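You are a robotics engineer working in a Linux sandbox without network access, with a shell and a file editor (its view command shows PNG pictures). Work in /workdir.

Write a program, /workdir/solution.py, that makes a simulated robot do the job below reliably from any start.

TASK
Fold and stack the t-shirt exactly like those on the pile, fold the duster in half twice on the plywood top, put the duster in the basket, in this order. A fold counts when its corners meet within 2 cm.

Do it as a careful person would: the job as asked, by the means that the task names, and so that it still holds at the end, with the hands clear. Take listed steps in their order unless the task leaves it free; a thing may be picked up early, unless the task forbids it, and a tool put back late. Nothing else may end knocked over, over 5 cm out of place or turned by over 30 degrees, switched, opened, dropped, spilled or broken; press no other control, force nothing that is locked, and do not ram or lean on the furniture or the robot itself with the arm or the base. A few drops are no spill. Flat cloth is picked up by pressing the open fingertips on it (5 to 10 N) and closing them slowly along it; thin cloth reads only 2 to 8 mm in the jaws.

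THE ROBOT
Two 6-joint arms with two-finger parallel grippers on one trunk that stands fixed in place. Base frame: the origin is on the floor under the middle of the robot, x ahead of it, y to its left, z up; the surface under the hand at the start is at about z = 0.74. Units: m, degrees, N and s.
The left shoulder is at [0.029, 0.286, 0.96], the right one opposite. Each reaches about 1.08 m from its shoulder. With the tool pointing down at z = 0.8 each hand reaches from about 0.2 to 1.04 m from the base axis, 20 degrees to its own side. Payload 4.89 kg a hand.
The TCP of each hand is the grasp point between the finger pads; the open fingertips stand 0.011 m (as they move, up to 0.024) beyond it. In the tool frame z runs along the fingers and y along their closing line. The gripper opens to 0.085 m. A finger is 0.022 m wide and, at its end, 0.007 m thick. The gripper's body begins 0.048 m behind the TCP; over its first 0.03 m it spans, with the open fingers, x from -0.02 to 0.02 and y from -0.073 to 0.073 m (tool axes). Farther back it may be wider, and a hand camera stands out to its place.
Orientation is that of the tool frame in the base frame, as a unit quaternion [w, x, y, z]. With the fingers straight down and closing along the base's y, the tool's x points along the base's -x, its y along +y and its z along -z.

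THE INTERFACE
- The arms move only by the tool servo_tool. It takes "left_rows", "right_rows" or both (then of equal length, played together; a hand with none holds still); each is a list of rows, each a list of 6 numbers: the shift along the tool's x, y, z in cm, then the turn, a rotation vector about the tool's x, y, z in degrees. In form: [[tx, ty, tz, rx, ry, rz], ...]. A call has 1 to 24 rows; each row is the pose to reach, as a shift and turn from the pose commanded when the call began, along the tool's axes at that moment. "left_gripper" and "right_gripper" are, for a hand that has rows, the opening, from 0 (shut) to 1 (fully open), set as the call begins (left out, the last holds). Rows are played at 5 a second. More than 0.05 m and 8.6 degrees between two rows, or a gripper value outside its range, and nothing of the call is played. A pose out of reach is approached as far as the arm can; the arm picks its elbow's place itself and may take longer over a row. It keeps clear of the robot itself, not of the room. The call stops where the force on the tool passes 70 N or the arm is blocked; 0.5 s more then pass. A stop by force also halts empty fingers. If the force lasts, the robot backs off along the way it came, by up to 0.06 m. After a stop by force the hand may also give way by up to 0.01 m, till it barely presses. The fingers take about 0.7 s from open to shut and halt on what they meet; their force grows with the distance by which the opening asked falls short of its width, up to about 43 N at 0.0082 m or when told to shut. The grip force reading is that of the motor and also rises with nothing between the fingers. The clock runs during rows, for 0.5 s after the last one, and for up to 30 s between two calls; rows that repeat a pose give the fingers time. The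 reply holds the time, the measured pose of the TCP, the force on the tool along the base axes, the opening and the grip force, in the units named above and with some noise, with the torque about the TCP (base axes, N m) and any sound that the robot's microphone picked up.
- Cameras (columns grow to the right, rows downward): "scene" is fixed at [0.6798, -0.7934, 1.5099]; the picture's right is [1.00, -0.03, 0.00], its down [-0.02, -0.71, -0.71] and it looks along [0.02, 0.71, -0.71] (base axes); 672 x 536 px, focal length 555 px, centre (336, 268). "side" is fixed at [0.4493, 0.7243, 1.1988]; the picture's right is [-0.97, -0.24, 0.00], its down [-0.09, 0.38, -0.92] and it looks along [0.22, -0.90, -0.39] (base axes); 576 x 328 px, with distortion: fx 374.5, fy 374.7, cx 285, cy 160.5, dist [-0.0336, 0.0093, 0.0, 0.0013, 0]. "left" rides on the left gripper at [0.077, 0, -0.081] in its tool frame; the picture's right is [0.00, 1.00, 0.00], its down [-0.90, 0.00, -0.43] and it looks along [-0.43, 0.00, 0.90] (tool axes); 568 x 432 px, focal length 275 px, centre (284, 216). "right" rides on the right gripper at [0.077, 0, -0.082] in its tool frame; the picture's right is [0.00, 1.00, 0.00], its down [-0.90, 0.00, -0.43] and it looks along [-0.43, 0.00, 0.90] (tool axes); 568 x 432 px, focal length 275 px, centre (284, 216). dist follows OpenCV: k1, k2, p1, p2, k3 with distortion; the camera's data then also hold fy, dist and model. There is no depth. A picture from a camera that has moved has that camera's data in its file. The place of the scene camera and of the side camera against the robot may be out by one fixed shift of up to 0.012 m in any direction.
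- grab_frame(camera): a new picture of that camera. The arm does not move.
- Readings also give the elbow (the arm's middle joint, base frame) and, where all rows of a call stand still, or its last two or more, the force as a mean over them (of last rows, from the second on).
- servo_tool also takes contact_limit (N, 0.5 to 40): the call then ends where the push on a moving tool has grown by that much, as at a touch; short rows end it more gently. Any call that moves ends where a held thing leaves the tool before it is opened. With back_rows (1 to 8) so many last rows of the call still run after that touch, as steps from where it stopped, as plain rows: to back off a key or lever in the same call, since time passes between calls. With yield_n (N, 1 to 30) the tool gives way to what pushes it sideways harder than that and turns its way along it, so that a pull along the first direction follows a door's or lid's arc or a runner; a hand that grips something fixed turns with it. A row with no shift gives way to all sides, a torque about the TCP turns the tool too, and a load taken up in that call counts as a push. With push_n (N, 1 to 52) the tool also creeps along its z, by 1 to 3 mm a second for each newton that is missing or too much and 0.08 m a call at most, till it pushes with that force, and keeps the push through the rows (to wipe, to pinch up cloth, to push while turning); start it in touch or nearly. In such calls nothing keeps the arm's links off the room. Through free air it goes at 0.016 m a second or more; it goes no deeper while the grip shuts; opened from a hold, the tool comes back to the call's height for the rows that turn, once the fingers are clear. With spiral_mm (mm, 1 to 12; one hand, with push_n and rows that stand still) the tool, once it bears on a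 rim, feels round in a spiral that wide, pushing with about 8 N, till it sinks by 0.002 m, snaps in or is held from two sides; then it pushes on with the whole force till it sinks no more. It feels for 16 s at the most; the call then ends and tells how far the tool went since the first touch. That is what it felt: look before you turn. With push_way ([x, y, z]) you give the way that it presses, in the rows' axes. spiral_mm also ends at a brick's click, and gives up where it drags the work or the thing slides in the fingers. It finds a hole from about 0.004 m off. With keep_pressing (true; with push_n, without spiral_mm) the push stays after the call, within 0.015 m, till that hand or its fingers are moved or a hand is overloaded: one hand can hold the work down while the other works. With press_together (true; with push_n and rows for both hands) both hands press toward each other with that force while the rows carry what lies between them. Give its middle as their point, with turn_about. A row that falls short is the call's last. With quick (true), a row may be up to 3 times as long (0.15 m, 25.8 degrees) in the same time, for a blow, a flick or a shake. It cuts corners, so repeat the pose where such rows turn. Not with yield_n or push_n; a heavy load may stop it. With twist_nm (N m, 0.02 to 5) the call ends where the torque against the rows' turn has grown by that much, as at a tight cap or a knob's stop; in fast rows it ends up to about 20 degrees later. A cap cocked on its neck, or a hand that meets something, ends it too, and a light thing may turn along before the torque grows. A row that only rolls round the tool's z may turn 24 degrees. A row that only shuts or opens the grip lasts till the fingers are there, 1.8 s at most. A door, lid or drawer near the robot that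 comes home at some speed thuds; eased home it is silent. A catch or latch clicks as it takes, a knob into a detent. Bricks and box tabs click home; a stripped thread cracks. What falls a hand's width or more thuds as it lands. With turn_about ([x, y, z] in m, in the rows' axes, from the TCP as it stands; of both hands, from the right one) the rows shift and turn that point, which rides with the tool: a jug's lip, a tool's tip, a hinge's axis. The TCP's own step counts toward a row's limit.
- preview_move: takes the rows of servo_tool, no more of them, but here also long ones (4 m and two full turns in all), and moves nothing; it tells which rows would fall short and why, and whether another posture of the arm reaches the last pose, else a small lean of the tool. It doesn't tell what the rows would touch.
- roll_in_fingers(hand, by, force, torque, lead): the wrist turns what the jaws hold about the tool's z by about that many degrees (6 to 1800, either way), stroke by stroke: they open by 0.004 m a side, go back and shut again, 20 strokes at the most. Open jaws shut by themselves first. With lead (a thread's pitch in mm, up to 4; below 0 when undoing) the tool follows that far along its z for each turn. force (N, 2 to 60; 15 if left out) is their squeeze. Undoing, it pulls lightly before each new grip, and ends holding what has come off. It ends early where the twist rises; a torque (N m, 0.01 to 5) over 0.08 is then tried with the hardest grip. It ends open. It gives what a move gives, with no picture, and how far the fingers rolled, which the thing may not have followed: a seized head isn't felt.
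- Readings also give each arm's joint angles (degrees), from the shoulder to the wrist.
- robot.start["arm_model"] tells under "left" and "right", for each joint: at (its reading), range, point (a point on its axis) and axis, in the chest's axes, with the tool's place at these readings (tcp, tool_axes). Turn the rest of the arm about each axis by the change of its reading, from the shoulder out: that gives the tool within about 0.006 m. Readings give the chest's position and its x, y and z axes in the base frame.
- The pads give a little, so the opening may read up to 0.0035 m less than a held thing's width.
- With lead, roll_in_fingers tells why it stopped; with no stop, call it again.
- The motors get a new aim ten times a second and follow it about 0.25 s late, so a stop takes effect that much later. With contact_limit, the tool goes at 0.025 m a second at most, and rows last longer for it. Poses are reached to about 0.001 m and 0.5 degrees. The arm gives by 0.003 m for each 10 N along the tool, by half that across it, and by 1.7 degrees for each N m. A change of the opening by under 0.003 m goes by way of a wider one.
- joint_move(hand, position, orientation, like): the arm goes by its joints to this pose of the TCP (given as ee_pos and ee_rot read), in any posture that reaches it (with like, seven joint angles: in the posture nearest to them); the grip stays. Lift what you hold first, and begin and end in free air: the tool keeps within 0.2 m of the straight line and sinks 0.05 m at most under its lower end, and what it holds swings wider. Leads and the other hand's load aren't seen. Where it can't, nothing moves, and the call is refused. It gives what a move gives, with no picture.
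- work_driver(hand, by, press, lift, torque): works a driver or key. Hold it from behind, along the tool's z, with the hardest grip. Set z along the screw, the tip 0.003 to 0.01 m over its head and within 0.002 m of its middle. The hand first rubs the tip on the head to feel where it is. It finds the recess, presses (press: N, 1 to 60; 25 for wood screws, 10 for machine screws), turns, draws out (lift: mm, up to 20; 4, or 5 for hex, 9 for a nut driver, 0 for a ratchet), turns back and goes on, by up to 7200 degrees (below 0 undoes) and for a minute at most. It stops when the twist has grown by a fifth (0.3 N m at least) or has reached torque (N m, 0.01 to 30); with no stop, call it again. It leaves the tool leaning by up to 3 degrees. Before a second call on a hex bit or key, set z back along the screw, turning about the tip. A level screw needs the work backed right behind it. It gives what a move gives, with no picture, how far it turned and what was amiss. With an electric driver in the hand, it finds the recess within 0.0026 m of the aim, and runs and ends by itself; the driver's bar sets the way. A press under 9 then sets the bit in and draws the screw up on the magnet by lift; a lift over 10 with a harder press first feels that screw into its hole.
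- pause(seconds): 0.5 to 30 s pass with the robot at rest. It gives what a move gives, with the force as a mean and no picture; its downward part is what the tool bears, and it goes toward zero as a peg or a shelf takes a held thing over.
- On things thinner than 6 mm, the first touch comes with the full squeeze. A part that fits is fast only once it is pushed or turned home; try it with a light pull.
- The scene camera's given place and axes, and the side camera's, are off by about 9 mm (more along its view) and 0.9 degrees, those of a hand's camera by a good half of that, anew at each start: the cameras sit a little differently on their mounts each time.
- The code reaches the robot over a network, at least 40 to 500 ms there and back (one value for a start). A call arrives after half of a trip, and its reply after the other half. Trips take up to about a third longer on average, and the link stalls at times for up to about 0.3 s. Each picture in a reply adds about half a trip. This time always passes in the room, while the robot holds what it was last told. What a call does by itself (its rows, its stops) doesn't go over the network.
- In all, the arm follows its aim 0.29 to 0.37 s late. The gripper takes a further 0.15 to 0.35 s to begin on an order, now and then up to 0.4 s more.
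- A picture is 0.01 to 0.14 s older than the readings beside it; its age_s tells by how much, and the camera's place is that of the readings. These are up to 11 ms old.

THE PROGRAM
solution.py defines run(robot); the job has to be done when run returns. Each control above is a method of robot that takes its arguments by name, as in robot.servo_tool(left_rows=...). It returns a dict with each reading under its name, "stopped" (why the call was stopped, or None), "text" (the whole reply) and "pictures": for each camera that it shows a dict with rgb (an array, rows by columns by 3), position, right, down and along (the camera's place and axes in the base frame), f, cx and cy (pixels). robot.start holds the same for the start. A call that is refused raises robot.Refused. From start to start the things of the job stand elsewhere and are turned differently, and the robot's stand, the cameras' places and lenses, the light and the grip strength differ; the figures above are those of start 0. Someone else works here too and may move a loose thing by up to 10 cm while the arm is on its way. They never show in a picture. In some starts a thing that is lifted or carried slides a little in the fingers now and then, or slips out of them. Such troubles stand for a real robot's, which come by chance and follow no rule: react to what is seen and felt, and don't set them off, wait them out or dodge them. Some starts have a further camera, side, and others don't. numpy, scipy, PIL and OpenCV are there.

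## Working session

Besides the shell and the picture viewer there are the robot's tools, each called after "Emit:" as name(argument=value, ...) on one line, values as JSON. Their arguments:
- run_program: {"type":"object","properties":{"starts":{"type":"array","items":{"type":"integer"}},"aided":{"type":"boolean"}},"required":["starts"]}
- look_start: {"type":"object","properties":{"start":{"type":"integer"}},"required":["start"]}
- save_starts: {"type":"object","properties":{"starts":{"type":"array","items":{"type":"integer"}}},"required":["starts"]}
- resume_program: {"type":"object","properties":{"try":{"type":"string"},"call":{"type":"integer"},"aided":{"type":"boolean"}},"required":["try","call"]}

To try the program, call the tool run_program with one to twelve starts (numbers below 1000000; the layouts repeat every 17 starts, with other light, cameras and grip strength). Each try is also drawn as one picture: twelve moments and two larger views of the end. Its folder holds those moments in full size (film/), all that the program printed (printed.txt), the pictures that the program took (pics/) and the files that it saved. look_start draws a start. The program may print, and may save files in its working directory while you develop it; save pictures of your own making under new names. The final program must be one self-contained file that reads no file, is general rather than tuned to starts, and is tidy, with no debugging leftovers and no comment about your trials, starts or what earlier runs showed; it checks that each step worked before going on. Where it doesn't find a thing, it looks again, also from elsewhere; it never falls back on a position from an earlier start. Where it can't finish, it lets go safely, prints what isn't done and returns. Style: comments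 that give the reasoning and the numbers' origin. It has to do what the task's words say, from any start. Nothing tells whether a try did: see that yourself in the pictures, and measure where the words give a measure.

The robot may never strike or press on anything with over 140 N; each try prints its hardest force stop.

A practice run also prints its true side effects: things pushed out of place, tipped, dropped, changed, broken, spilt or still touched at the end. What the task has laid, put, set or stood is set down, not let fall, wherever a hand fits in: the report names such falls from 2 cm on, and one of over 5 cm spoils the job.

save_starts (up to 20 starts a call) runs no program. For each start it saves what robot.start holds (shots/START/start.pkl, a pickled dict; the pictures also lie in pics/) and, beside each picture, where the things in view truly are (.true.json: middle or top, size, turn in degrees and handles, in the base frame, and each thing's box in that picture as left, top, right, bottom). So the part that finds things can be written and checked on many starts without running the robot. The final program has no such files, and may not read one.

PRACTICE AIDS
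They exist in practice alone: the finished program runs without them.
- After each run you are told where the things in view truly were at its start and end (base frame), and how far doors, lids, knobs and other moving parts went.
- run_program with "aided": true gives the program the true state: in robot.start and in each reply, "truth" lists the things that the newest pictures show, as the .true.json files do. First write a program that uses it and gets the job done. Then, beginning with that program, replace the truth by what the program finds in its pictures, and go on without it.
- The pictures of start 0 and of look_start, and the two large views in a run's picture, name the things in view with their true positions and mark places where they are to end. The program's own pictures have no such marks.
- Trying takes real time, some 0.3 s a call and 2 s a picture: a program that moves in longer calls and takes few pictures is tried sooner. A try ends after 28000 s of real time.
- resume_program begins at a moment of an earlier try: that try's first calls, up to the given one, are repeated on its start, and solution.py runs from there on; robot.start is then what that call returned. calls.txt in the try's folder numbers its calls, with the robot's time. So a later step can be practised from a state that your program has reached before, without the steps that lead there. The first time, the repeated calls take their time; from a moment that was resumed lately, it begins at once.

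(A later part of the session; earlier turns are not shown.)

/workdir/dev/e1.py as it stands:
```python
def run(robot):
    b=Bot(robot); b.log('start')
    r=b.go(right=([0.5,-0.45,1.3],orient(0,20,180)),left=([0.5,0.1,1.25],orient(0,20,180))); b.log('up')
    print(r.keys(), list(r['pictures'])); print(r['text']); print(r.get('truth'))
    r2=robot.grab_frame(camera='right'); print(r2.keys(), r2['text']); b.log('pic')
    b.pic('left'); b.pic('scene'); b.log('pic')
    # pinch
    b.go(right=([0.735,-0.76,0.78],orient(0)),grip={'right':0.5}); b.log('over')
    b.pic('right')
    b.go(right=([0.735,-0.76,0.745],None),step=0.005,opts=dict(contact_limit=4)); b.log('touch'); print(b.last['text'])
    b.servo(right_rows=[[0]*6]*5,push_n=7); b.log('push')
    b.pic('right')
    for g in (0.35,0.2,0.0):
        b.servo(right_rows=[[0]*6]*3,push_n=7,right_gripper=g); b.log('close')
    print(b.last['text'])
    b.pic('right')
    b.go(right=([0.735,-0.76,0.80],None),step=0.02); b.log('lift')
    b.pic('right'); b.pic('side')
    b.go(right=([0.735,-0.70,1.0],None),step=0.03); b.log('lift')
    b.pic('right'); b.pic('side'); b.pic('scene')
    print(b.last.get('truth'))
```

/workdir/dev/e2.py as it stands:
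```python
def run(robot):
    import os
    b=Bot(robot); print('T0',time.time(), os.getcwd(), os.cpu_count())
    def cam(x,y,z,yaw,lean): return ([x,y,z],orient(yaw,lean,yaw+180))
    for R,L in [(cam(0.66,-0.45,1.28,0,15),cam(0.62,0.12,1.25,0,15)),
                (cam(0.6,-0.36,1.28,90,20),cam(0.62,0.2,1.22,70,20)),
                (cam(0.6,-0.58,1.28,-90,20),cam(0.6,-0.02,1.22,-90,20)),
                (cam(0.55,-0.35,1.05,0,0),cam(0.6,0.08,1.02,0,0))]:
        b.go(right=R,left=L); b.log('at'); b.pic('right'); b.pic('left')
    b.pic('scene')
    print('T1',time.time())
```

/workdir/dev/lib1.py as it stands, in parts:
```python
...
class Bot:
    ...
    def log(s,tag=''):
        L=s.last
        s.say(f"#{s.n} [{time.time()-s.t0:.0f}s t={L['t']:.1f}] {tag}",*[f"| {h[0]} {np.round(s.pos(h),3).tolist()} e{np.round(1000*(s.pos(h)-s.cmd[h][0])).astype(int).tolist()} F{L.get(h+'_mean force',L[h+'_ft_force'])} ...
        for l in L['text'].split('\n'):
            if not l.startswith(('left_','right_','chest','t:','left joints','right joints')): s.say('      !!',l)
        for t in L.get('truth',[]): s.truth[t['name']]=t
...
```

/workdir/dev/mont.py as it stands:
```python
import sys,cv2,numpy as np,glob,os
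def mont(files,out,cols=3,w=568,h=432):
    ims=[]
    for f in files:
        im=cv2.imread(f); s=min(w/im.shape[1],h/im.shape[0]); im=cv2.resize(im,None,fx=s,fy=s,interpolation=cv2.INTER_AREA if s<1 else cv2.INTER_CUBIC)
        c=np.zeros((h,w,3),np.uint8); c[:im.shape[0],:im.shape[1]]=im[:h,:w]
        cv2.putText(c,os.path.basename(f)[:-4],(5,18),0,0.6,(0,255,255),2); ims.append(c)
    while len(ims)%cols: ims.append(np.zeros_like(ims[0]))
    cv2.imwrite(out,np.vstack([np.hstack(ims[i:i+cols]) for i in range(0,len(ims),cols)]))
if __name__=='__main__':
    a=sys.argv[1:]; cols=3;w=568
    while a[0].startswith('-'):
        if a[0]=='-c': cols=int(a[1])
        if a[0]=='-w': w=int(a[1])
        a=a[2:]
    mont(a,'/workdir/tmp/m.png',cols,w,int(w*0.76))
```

```bash
cd /workdir && cat > dev/brief.sh <<'E'
#!/bin/bash
# brief.sh run : last close of each pinch, truths and warnings
for d in /workdir/runs/$1_start*; do echo "== $d"; awk '{ if (prev ~ /\] close/ && $0 !~ /\] close/) print prev; if ($0 ~ /!!|truth/) print; prev=$0 } END{print substr(prev,1,40)}' $d/log.txt | sed -E 's/ e\[[^]]*\]//g; s/ F\[[^]]*\]//g' | cut -c1-170; done
E
chmod +x dev/brief.sh; dev/brief.sh 011
```

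```text
== /workdir/runs/011_start0
#4 [241s t=15.8] close | l [0.418, -0.187, 0.766] o0.0044 | r [0.507, -0.804, 0.766] o0.0053
   truth orange t-shirt [0.524, -0.419, 0.744] [[0.335, -0.778, 0.747], [0.714, -0.789, 0.742], [0.854, -0.254, 0.742], [0.353, -0.117, 0.75]] 0.761
#14 [740s t=48.0] close | l [0.624, -0.136, 0.766] o0.0034 | r [0.602, -0.76, 0.766] o0.0031
   truth orange t-shirt [0.478, -0.419, 0.746] [[0.331, -0.775, 0.754], [0.596, -0.787, 0.767], [0.622, -0.123, 0.758], [0.357, -0.118, 0.75]] 0.767
#24 [1180s t=76.8] close | l [0.376, -0.426, 0.769] o0.0038 | r [0.582, -0.435, 0.769] o0.0071
      !! again ['left']
#30 [1540s t=90.0] close | l [0.377, -0.427, 0.769] o0.0067 | r [0.582, -0.435, 0.769] o0.0071
   truth orange t-shirt [0.407, 0.092, 0.789] [[0.248, 0.223, 0.8], [0.264, -0.054, 0.794], [0.587, -0.056, 0.781], [0.574, 0.251, 0.765]] 0.818
#48 [2064s t=135.2] close | l [0.741, 0.182, 0.771] o0.0029 | r [0.777, -0.049, 0.771] o0.0033
   truth duster [0.474, -0.254, 0.743] [[0.37, -0.126, 0.741], [0.39, -0.391, 0.741], [0.598, -0.399, 0.741], [0.592, -0.112, 0.742]] 0.764
#63 [2173s t=174.9] close | l [0.492, -0.141, 0.767] o0.0023 | r [0.486, -0.377, 0.767] o0.0028
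   truth duster [0.524, -0.255, 0.744] [[0.458, -0.389, 0.744], [0.576, -0.399, 0.742], [0.586, -0.121, 0.741], [0.466, -0.11, 0.749]] 0.764
#73 [2251s t=199.4] close | l [0.554, 0.148, 1.062] o0.0855 | r [0.51, -0.255, 0.766] o0.0021
      !! again ['right']
#79 [2326s t=216.8] close | l [0.554, 0.148, 1.062] o0.0855 | r [0.511, -0.255, 0.766] o0.0035
   truth duster [0.527, -0.216, 0.75] [[0.466, -0.272, 0.773], [0.587, -0.272, 0.753], [0.605, -0.145, 0.741], [0.484, -0.133, 0.749]] 0.78
#95 [2455s t=245.1] close | l [0.554, 0.148, 1.062] o0.0855 | r [0.539, -0.243, 0.769] o0.0074
   truth duster [0.791, 0.034, 0.754] [[0.711, 0.074, 0.745], [0.741, -0.026, 0.762], [0.87, 0.011, 0.761], [0.868, 0.095, 0.745]] 0.789
   truth duster [0.791, 0.034, 0.754] [[
== /workdir/runs/011_start1
#4 [237s t=14.3] close | l [0.461, -0.133, 0.766] o0.0041 | r [0.455, -0.757, 0.766] o0.0035
   truth orange t-shirt [0.515, -0.484, 0.744] [[0.348, -0.117, 0.754], [0.324, -0.774, 0.748], [0.833, -0.662, 0.742], [0.723, -0.123, 0.743]] 0.762
#14 [607s t=40.3] close | l [0.62, -0.14, 0.767] o0.0036 | r [0.593, -0.765, 0.766] o0.0043
   truth orange t-shirt [0.474, -0.485, 0.746] [[0.331, -0.775, 0.741], [0.596, -0.787, 0.745], [0.628, -0.125, 0.753], [0.349, -0.122, 0.745]] 0.762
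#26 [948s t=69.5] close | l [0.589, -0.151, 0.77] o0.008 | r [0.375, -0.144, 0.769] o0.007
   truth orange t-shirt [0.473, -0.338, 0.751] [[0.335, -0.63, 0.741], [0.6, -0.635, 0.745], [0.624, -0.005, 0.79], [0.35, -0.001, 0.783]] 0.804
#40 [1430s t=108.3] close | l [0.573, -0.343, 0.769] o0.0065 | r [0.367, -0.335, 0.769] o0.0054
   truth orange t-shirt [0.415, 0.096, 0.79] [[0.258, -0.038, 0.8], [0.576, -0.065, 0.792], [0.607, 0.235, 0.765], [0.264, 0.227, 0.794]] 0.82
#58 [1924s t=145.0] close | l [0.721, 0.206, 0.77] o0.0013 | r [0.694, 0.008, 0.77] o0.0027
      !! again ['left']
#64 [2007s t=165.4] close | l [0.719, 0.203, 0.769] o0.0069 | r [0.694, 0.01, 0.77] o0.0036
   truth duster [0.475, -0.246, 0.742] [[0.361, -0.135, 0.755], [0.379, -0.391, 0.741], [0.619, -0.374, 0.741], [0.577, -0.089, 0.742]] 0.762
#79 [2097s t=201.3] close | l [0.479, -0.125, 0.766] o0.0029 | r [0.494, -0.37, 0.767] o0.0027
   truth duster [0.527, -0.245, 0.744] [[0.452, -0.106, 0.741], [0.477, -0.383, 0.755], [0.592, -0.39, 0.741], [0.552, -0.094, 0.753]] 0.76
#89 [2172s t=223.2] close | l [0.557, 0.153, 1.062] o0.0848 | r [0.52, -0.246, 0.766] o0.0045
   truth duster [0.533, -0.206, 0.751] [[0.454, -0.128, 0.751], [0.473, -0.26, 0.762], [0.595, -0.265, 0.754], [0.593, -0.147, 0.741]] 0.774
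#105 [2268s t=247.8] close | l [0.557, 0.154, 1.062] o0.0848 | r [0.534, -0.143, 0.768] o0.0036
   truth duster [0.759, 0.056, 0.752] [[0.694, -0.043, 0.761], [0.827, -0.062, 0.78], [0.827, 0.181, 0.75], [0.703, 0.197, 0.759]] 0.792
   truth duster [0.759, 0.056, 0.752] [[
== /workdir/runs/011_start3
#4 [187s t=11.9] close | l [0.468, -0.13, 0.766] o0.0041 | r [0.451, -0.755, 0.766] o0.004
   truth orange t-shirt [0.516, -0.482, 0.744] [[0.346, -0.116, 0.756], [0.329, -0.779, 0.756], [0.836, -0.657, 0.742], [0.717, -0.117, 0.742]] 0.762
#14 [687s t=39.6] close | l [0.62, -0.14, 0.766] o0.0042 | r [0.598, -0.766, 0.766] o0.0045
   truth orange t-shirt [0.472, -0.481, 0.746] [[0.326, -0.777, 0.751], [0.597, -0.785, 0.752], [0.62, -0.12, 0.749], [0.348, -0.117, 0.756]] 0.762
#26 [1116s t=71.9] close | l [0.59, -0.15, 0.769] o0.0052 | r [0.38, -0.145, 0.769] o0.0071
   truth orange t-shirt [0.469, -0.334, 0.751] [[0.321, -0.628, 0.752], [0.591, -0.637, 0.752], [0.619, -0.005, 0.776], [0.346, 0.01, 0.792]] 0.806
#38 [1603s t=106.9] close | l [0.558, -0.341, 0.77] o0.0081 | r [0.39, -0.338, 0.769] o0.0087
   truth orange t-shirt [0.416, 0.092, 0.79] [[0.258, 0.217, 0.805], [0.265, -0.051, 0.805], [0.609, -0.042, 0.772], [0.591, 0.268, 0.758]] 0.817
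#56 [2077s t=146.8] close | l [0.719, 0.2, 0.77] o0.0028 | r [0.712, 0.007, 0.77] o0.0067
      !! stopped in row 7 (right hand): the held thing left the tool; the commanded pose is now the measured one
      !! off left [37.2, 41.7, 0.0, 65.9, 107.5, 89.9, 37.1]
      !! off right [-8.2, 11.1, 0.0, 112.3, 123.1, 89.8, -8.1]
   truth duster [0.582, -0.211, 0.751] [[0.474, -0.104, 0.752], [0.58, -0.351, 0.749], [0.658, -0.379, 0.741], [0.542, -0.091, 0.741]] 0.785
#70 [2155s t=178.2] close | l [0.605, -0.122, 0.765] o0.0225 | r [0.524, -0.343, 0.765] o0.0223
      !! stopped in row 2 (right hand): the held thing left the tool; the commanded pose is now the measured one
#71 [2165s t=180.6] close | l [0.606, -0.122, 0.766] o0.0015 | r [0.524, -0.343, 0.765] o0.0001
      !! again ['right']
#77 [2225s t=192.2] close | l [0.606, -0.122, 0.766] o0.0015 | r [0.524, -0.343, 0.765] o0.0
      !! stopped in row 3 (right hand): the held thing left the tool; the commanded pose is now the measured one
      !! off left [31.4, 49.5, 0.0, 75.7, 127.5, 80.2, 101.9]
      !! off right [-12.5, 20.7, 0.0, 131.0, 152.9, 80.5, 97.3]
   truth duster [0.6, -0.2, 0.75] [[0.574, -0.341, 0.76], [0.672, -0.357, 0.741], [0.668, -0.124, 0.741], [0.537, -0.053, 0.741]] 0.786
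#87 [2419s t=218.2] close | l [0.555, 0.15, 1.065] o0.0851 | r [0.613, -0.22, 0.766] o0.0031
      !! again ['right']
#93 [2513s t=235.7] close | l [0.555, 0.15, 1.065] o0.0851 | r [0.613, -0.219, 0.766] o0.0036
   truth duster [0.596, -0.176, 0.752] [[0.497, -0.174, 0.741], [0.676, -0.261, 0.741], [0.7, -0.156, 0.741], [0.575, -0.055, 0.741]] 0.785
#108 [2682s t=262.0] close | l [0.555, 0.15, 1.065] o0.0851 | r [0.612, -0.164, 0.771] o0.0078
   truth duster [0.757, 0.081, 0.758] [[0.678, 0.128, 0.745], [0.785, 0.003, 0.745], [0.846, 0.01, 0.745], [0.736, 0.197, 0.745]] 0.787
   truth duster [0.757, 0.081, 0.758] [[
== /workdir/runs/011_start6
#4 [131s t=10.8] close | l [0.485, -0.154, 0.766] o0.0034 | r [0.431, -0.774, 0.766] o0.0045
   truth orange t-shirt [0.52, -0.426, 0.744] [[0.283, -0.755, 0.746], [0.658, -0.818, 0.742], [0.87, -0.308, 0.742], [0.393, -0.107, 0.76]] 0.764
#14 [556s t=38.4] close | l [0.662, -0.162, 0.766] o0.0037 | r [0.554, -0.774, 0.766] o0.0042
   truth orange t-shirt [0.483, -0.415, 0.746] [[0.294, -0.754, 0.753], [0.55, -0.792, 0.76], [0.661, -0.14, 0.758], [0.389, -0.109, 0.744]] 0.764
#24 [962s t=64.3] close | l [0.391, -0.416, 0.768] o0.0081 | r [0.567, -0.444, 0.77] o0.0081
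   truth orange t-shirt [0.414, 0.085, 0.79] [[0.258, 0.216, 0.804], [0.26, -0.046, 0.791], [0.582, -0.063, 0.78], [0.585, 0.24, 0.786]] 0.82
#42 [1349s t=98.3] close | l [0.727, 0.166, 0.77] o0.0024 | r [0.715, -0.02, 0.77] o0.0026
   truth duster [0.487, -0.252, 0.742] [[0.367, -0.12, 0.741], [0.367, -0.378, 0.741], [0.614, -0.403, 0.741], [0.604, -0.115, 0.742]] 0.754
#57 [1468s t=135.7] close | l [0.502, -0.123, 0.767] o0.0028 | r [0.48, -0.384, 0.767] o0.0001
      !! again ['right']
#63 [1564s t=150.9] close | l [0.502, -0.124, 0.767] o0.0028 | r [0.479, -0.383, 0.765] o0.0
      !! stopped in row 3 (right hand): the held thing left the tool; the commanded pose is now the measured one
      !! off left [36.5, 41.1, 0.0, 92.8, 139.1, 81.5, 121.0]
      !! off right [-19.4, 16.0, 0.0, 136.1, 149.7, 80.3, 76.2]
   truth duster [0.487, -0.229, 0.745] [[0.346, -0.317, 0.741], [0.581, -0.393, 0.741], [0.58, -0.128, 0.742], [0.464, -0.062, 0.741]] 0.777
#75 [1685s t=176.6] close | l [0.554, 0.151, 1.064] o0.0851 | r [0.493, -0.224, 0.766] o0.0045
   truth duster [0.503, -0.187, 0.754] [[0.479, -0.091, 0.741], [0.447, -0.225, 0.747], [0.575, -0.234, 0.742], [0.567, -0.125, 0.742]] 0.777
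#91 [1874s t=203.6] close | l [0.554, 0.151, 1.064] o0.0851 | r [0.512, -0.231, 0.768] o0.0064
   truth duster [0.776, 0.026, 0.757] [[0.678, 0.03, 0.762], [0.847, -0.059, 0.759], [0.85, 0.078, 0.751], [0.756, 0.128, 0.745]] 0.789
   truth duster [0.776, 0.026, 0.757] [[
```

```bash
cd /workdir && for s in 0 6 1 3; do ls runs/011_start$s/pics/*.png | xargs -n1 basename | grep -v ^000 | tr '\n' ' '; echo; done; F=""; for s in 0 6 1 3; do d=runs/011_start$s/pics; F="$F $(ls $d/*_right.png | grep -v /000 | head -2) $(ls $d/*_side.png | grep -v /000 | head -1) $(ls $d/*_left.png | grep -v /000 | head -1)"; done; python3 dev/mont.py -c 4 -w 480 $F
```

```text
014_right.png 028_right.png 044_side.png 045_scene.png 048_side.png 049_scene.png 056_right.png 057_left.png 058_side.png 067_scene.png 068_side.png 077_right.png 091_right.png 105_side.png 106_right.png 107_scene.png 112_right.png 123_side.png 124_right.png 125_scene.png 133_left.png 134_side.png 
014_right.png 028_right.png 036_side.png 037_scene.png 039_side.png 040_scene.png 047_right.png 048_left.png 049_side.png 058_scene.png 059_side.png 068_right.png 090_right.png 099_side.png 100_right.png 101_scene.png 106_right.png 117_side.png 118_right.png 119_scene.png 127_left.png 128_side.png 
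014_right.png 028_right.png 044_right.png 058_side.png 059_scene.png 061_side.png 062_scene.png 068_right.png 069_left.png 070_side.png 087_scene.png 088_side.png 096_right.png 109_right.png 116_side.png 117_right.png 118_scene.png 123_right.png 133_side.png 134_right.png 135_scene.png 143_left.png 144_side.png 
014_right.png 028_right.png 044_right.png 055_side.png 056_scene.png 058_side.png 059_scene.png 065_right.png 066_left.png 068_side.png 077_scene.png 078_side.png 086_right.png 107_right.png 121_side.png 122_right.png 123_scene.png 128_right.png 137_side.png 138_right.png 139_scene.png 147_left.png 148_side.png 
```

View /workdir/tmp/m.png

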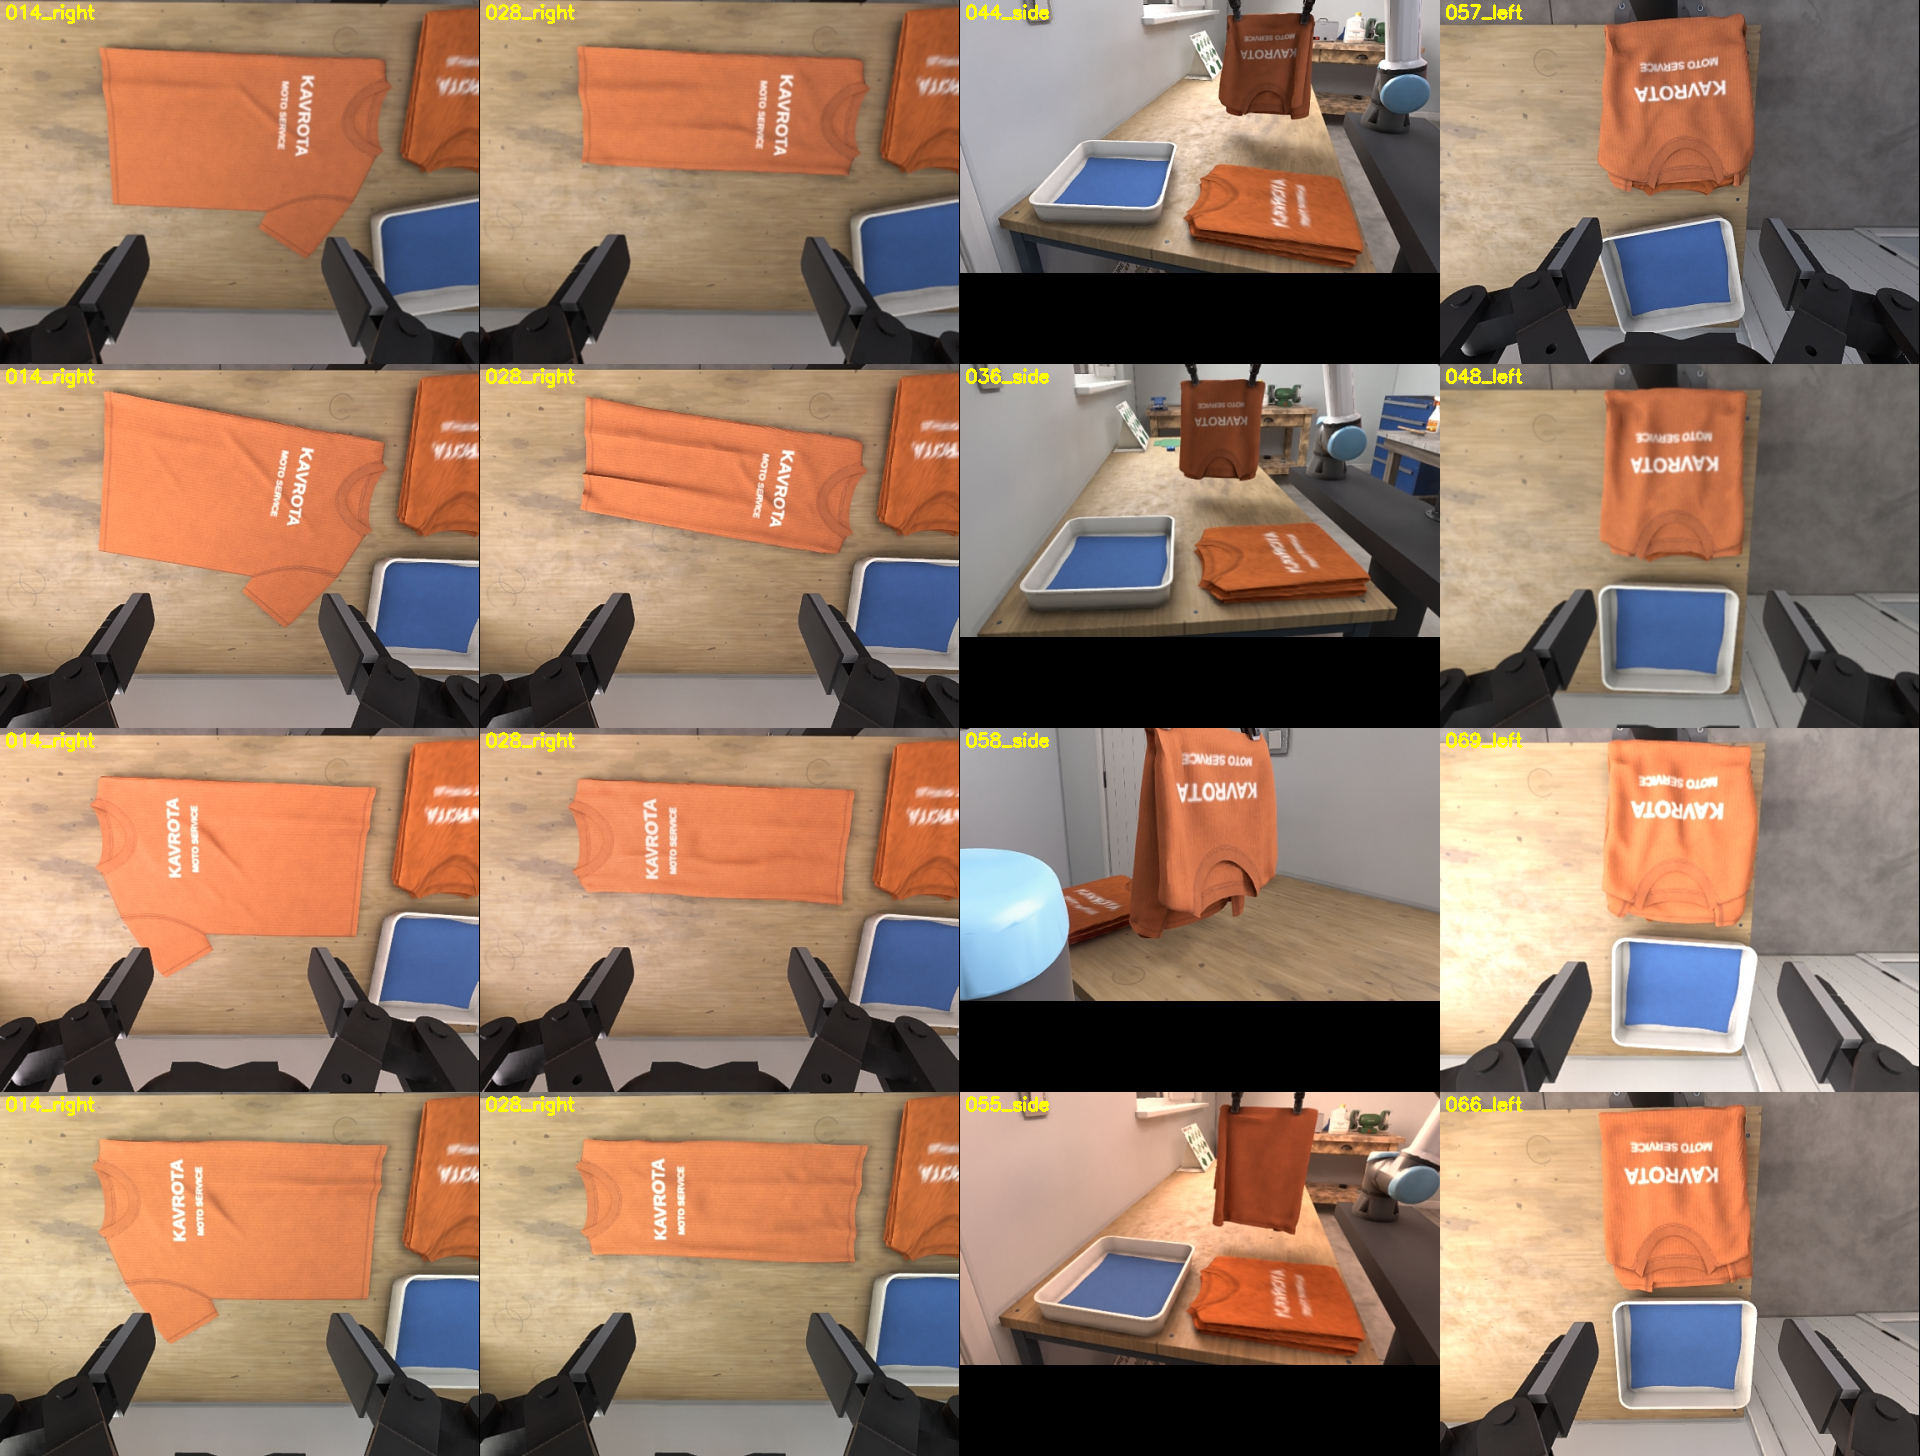

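```bash
cd /workdir && r=runs/011_start; python3 dev/mont.py -c 6 -w 330 ${r}0/pics/{068_side,077_right,091_right,105_side,112_right,133_left}.png ${r}6/pics/{059_side,068_right,090_right,099_side,106_right,127_left}.png ${r}1/pics/{087_scene,096_right,109_right,117_right,123_right,143_left}.png ${r}3/pics/{078_side,086_right,107_right,121_side,128_right,147_left}.png
```

```text
(no output)
```

View /workdir/tmp/m.png

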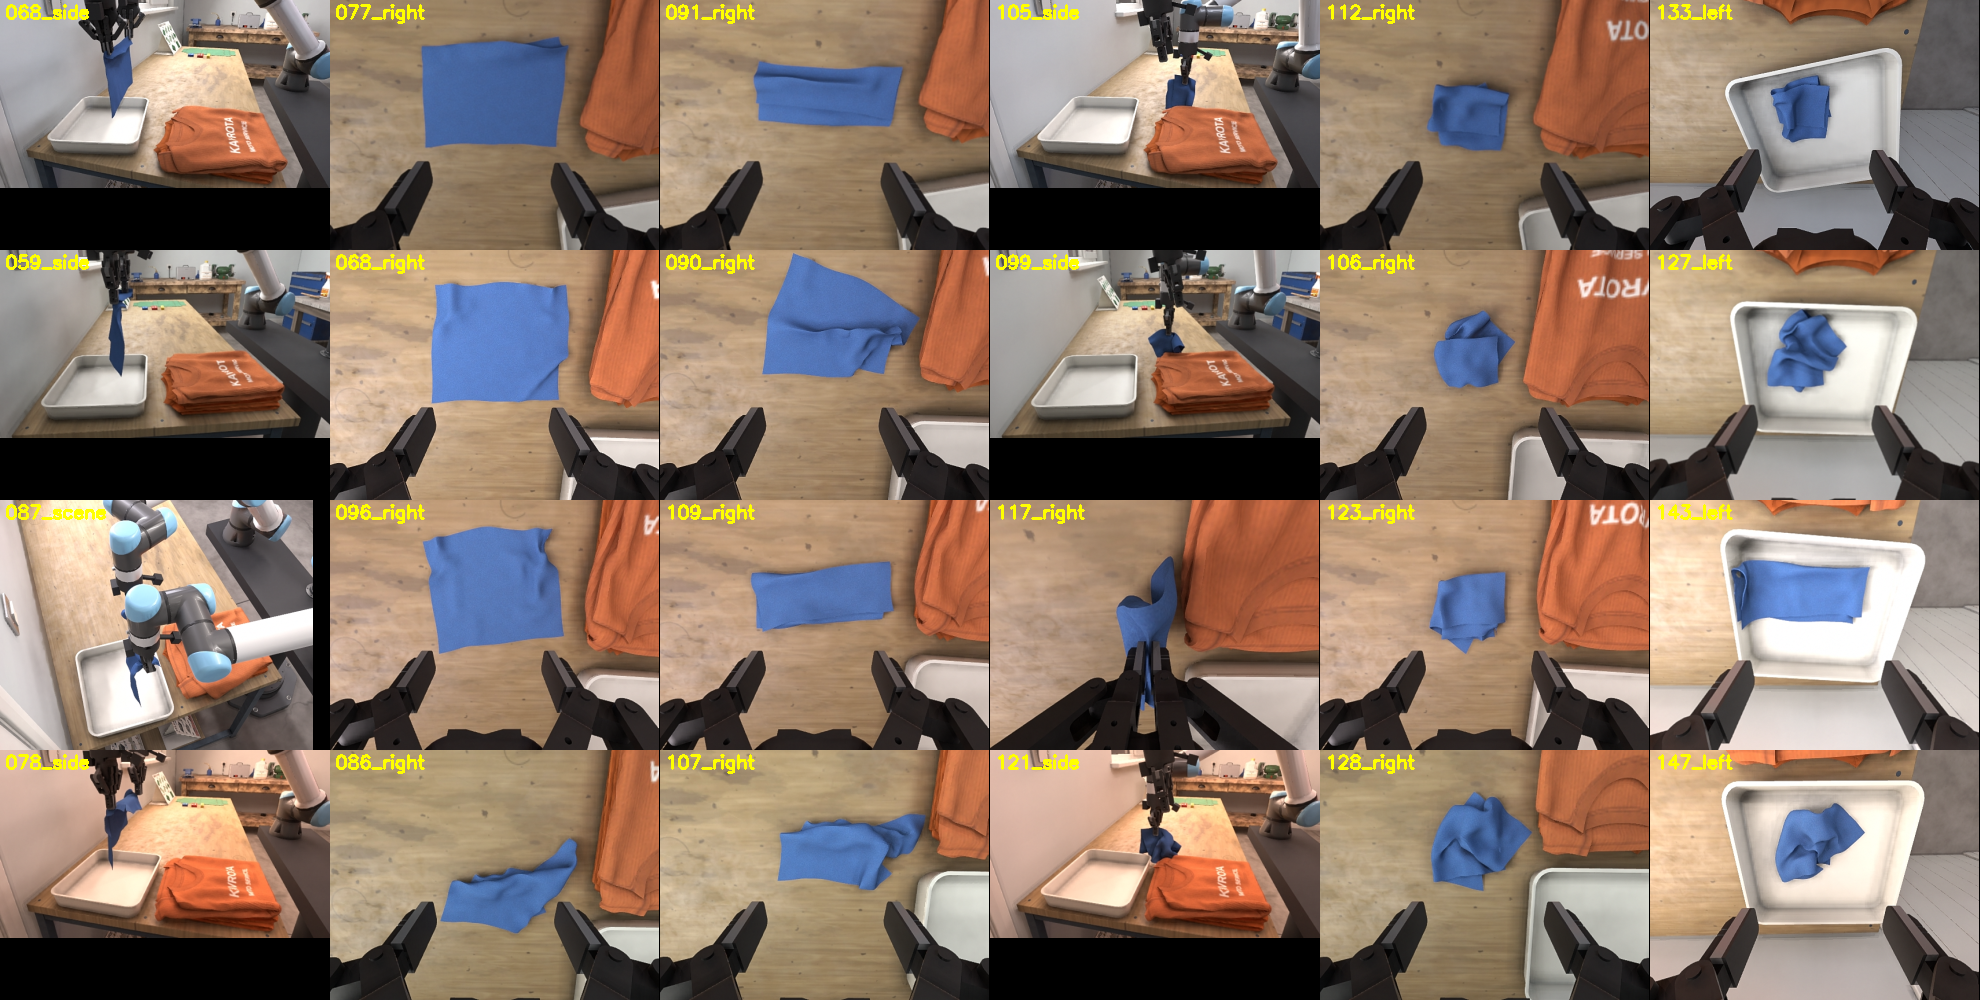

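```bash
cd /workdir
cp dev/e5.py dev/e5_good_shirt.py; sed -n '/^#4[3-9]/,/^#58/p' runs/011_start6/log.txt | cut -c1-190 | head -24; cat dev/e1.py dev/e2.py | grep -n -A14 "def survey\|def run" | head -50; cat runs/004_start0/pics/002_*.json; cat shots/0/pics/000_scene.true.json | head -c 1500
```

```text
#43 [1360s t=101.2] lift | l [0.746, 0.166, 1.083] e[-1, -10, -1] F[-1.0, -21.6, -0.2] o0.0024 | r [0.732, -0.022, 1.083] e[-2, 10, -1] F[1.1, 20.8, -1.1] o0.0026
#46 [1375s t=104.8] carry | l [0.648, -0.155, 0.988] e[-2, -9, -1] F[1.0, -26.0, -0.8] o0.0024 | r [0.65, -0.345, 0.986] e[0, 9, -3] F[-1.8, 25.0, 0.4] o0.0026
#47 [1389s t=108.6] lay | l [0.4, -0.154, 0.772] e[0, -8, 0] F[-0.3, -26.5, -0.5] o0.0024 | r [0.399, -0.345, 0.77] e[-1, 9, -2] F[-0.6, 27.7, 1.1] o0.0032
#48 [1395s t=110.0] press | l [0.4, -0.154, 0.769] e[0, -8, -3] F[0.4, -26.8, -0.42] o0.0024 | r [0.399, -0.345, 0.768] e[-1, 9, -4] F[-0.75, 26.39, 0.11] o0.0032
#49 [1406s t=113.3] spread | l [0.4, -0.158, 0.769] e[0, -12, -3] F[-0.1, -0.3, -0.04] o0.0557 | r [0.398, -0.341, 0.768] e[-2, 13, -4] F[0.0, 0.21, -0.03] o0.0557
#50 [1409s t=115.0] up | l [0.4, -0.134, 0.892] e[-1, 12, 0] F[-0.8, 0.0, 0.0] o0.0557 | r [0.402, -0.366, 0.892] e[2, -12, 0] F[0.6, -0.5, 0.7] o0.0557
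#51 [1413s t=117.8] look | l [0.554, 0.161, 1.061] e[-1, 11, -3] F[-0.1, -0.1, 0.1] o0.0855 | r [0.538, -0.262, 0.984] e[2, -12, 1] F[0.6, 0.1, -0.7] o0.085
   truth duster [0.487, -0.252, 0.742] [[0.367, -0.12, 0.741], [0.367, -0.378, 0.741], [0.614, -0.403, 0.741], [0.604, -0.115, 0.742]] 0.754
#53 [1417s t=121.8] to | l [0.5, -0.123, 0.96] e[0, 12, -3] F[0.6, 0.6, 1.0] o0.0855 | r [0.477, -0.382, 0.965] e[1, -10, 1] F[-0.1, -0.3, 0.1] o0.085
#54 [1420s t=124.0] over | l [0.501, -0.123, 0.772] e[1, 12, -3] F[0.1, 1.3, -0.4] o0.0453 | r [0.479, -0.384, 0.775] e[3, -11, 0] F[-0.6, 0.0, 0.2] o0.0452
#55 [1428s t=126.7] press | l [0.501, -0.124, 0.765] e[1, 12, -4] F[-0.51, 0.82, 7.05] o0.0445 | r [0.48, -0.383, 0.765] e[4, -10, -4] F[-0.67, -0.09, 8.38] o0.0443
#56 [1447s t=132.7] close | l [0.501, -0.124, 0.767] e[1, 12, -2] F[0.24, -1.59, 7.75] o0.0204 | r [0.479, -0.383, 0.766] e[3, -11, -3] F[-0.35, 0.9, 7.67] o0.0229
#57 [1468s t=135.7] close | l [0.502, -0.123, 0.767] e[2, 12, -1] F[0.52, -0.03, 7.6] o0.0028 | r [0.48, -0.384, 0.767] e[4, -11, -2] F[-1.68, 0.65, 8.96] o0.0001
      !! again ['right']
#58 [1477s t=137.1] off | l [0.502, -0.124, 0.767] e[2, 12, -1] F[-0.2, 1.8, 8.2] o0.0028 | r [0.479, -0.383, 0.784] e[3, -10, -4] F[0.3, 0.6, 0.2] o0.0452
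1:def run(robot):
2-    b=Bot(robot); b.log('start')
3-    r=b.go(right=([0.5,-0.45,1.3],orient(0,20,180)),left=([0.5,0.1,1.25],orient(0,20,180))); b.log('up')
4-    print(r.keys(), list(r['pictures'])); print(r['text']); print(r.get('truth'))
5-    r2=robot.grab_frame(camera='right'); print(r2.keys(), r2['text']); b.log('pic')
6-    b.pic('left'); b.pic('scene'); b.log('pic')
7-    # pinch
8-    b.go(right=([0.735,-0.76,0.78],orient(0)),grip={'right':0.5}); b.log('over')
9-    b.pic('right')
10-    b.go(right=([0.735,-0.76,0.745],None),step=0.005,opts=dict(contact_limit=4)); b.log('touch'); print(b.last['text'])
11-    b.servo(right_rows=[[0]*6]*5,push_n=7); b.log('push')
12-    b.pic('right')
13-    for g in (0.35,0.2,0.0):
14-        b.servo(right_rows=[[0]*6]*3,push_n=7,right_gripper=g); b.log('close')
15-    print(b.last['text'])
--
22:def run(robot):
23-    import os
24-    b=Bot(robot); print('T0',time.time(), os.getcwd(), os.cpu_count())
25-    def cam(x,y,z,yaw,lean): return ([x,y,z],orient(yaw,lean,yaw+180))
26-    for R,L in [(cam(0.66,-0.45,1.28,0,15),cam(0.62,0.12,1.25,0,15)),
27-                (cam(0.6,-0.36,1.28,90,20),cam(0.62,0.2,1.22,70,20)),
28-                (cam(0.6,-0.58,1.28,-90,20),cam(0.6,-0.02,1.22,-90,20)),
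29-                (cam(0.55,-0.35,1.05,0,0),cam(0.6,0.08,1.02,0,0))]:
30-        b.go(right=R,left=L); b.log('at'); b.pic('right'); b.pic('left')
31-    b.pic('scene')
32-    print('T1',time.time())
{"position": [0.6078, -0.4499, 1.3742], "right": [-0.0006, 1.0, 0.0001], "down": [0.9824, 0.0005, 0.1867], "along": [0.1867, 0.0002, -0.9824], "f": 275.0, "cx": 284.0, "cy": 216.0, "age_s": 0.033}{"time_s": 0.0, "things": [{"name": "orange t-shirt", "centre": [0.593, -0.445, 0.742], "corners": [[0.211, -0.317, 0.733], [0.399, -0.844, 0.742], [0.892, -0.773, 0.742], [0.936, -0.22, 0.742]], "top_z": 0.746, "box": [9, 296, 472, 536]}, {"name": "duster", "centre": [0.831, 0.082, 0.745], "corners": [[0.684, 0.202, 0.745], [0.738, -0.082, 0.745], [0.988, -0.04, 0.745], [0.934, 0.244, 0.746]], "top_z": 0.746, "box": [315, 182, 463, 275]}, {"name": "plywood top", "top": [0.63, -0.675, 0.74], "size": [1.89, 0.79], "yaw": -90.0}, {"name": "wash basket", "top": [0.832, 0.081, 0.744], "size": [0.314, 0.274], "yaw": -79.0}, {"name": "folded orange t-shirt", "centre": [0.434, 0.091, 0.769], "size": [0.286, 0.372, 0.02], "yaw": -89.0, "tilt": 0, "foot_top_z": [0.76, 0.779], "box": [91, 177, 282, 272]}, {"name": "folded orange t-shirt", "centre": [0.451, 0.096, 0.749], "size": [0.286, 0.372, 0.02], "yaw": -91.0, "tilt": 0, "foot_top_z": [0.736, 0.762], "box": [97, 185, 286, 275]}]}
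```

```bash
cd /workdir && cat runs/004_start0/solution.py | tail -22; python3 dev/mont.py -c 4 -w 400 runs/004_start4/pics/0{02,06,09,13}_*.png runs/004_start4/pics/0{03,07,10,14}_*.png
```

```text
        for i in range(len(next(iter(goals.values())))):
            nxt={h:(np.array(g[i][0],float),g[i][1] if g[i][1] is not None else cur[h][1]) for h,g in goals.items()}
            n=max(1,*[int(np.ceil(max(np.linalg.norm(nxt[h][0]-cur[h][0])/step,np.degrees((cur[h][1].inv()*nxt[h][1]).magnitude())/turn))) for h in goals])
            for h in goals:
                rv=(cur[h][1].inv()*nxt[h][1]).as_rotvec()
                for j in range(1,n+1):
                    paths[h].append((cur[h][0]+(nxt[h][0]-cur[h][0])*j/n,cur[h][1]*Rot.from_rotvec(rv*j/n)))
            cur=nxt
        return s.play(paths,grip,**opts)
    def pic(s,c):
        r=s.r.grab_frame(camera=c); return r['pictures'][c]
def run(robot):
    import os
    b=Bot(robot); print('T0',time.time(), os.getcwd(), os.cpu_count())
    def cam(x,y,z,yaw,lean): return ([x,y,z],orient(yaw,lean,yaw+180))
    for R,L in [(cam(0.66,-0.45,1.28,0,15),cam(0.62,0.12,1.25,0,15)),
                (cam(0.6,-0.36,1.28,90,20),cam(0.62,0.2,1.22,70,20)),
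                (cam(0.6,-0.58,1.28,-90,20),cam(0.6,-0.02,1.22,-90,20)),
                (cam(0.55,-0.35,1.05,0,0),cam(0.6,0.08,1.02,0,0))]:
        b.go(right=R,left=L); b.log('at'); b.pic('right'); b.pic('left')
    b.pic('scene')
    print('T1',time.time())
```

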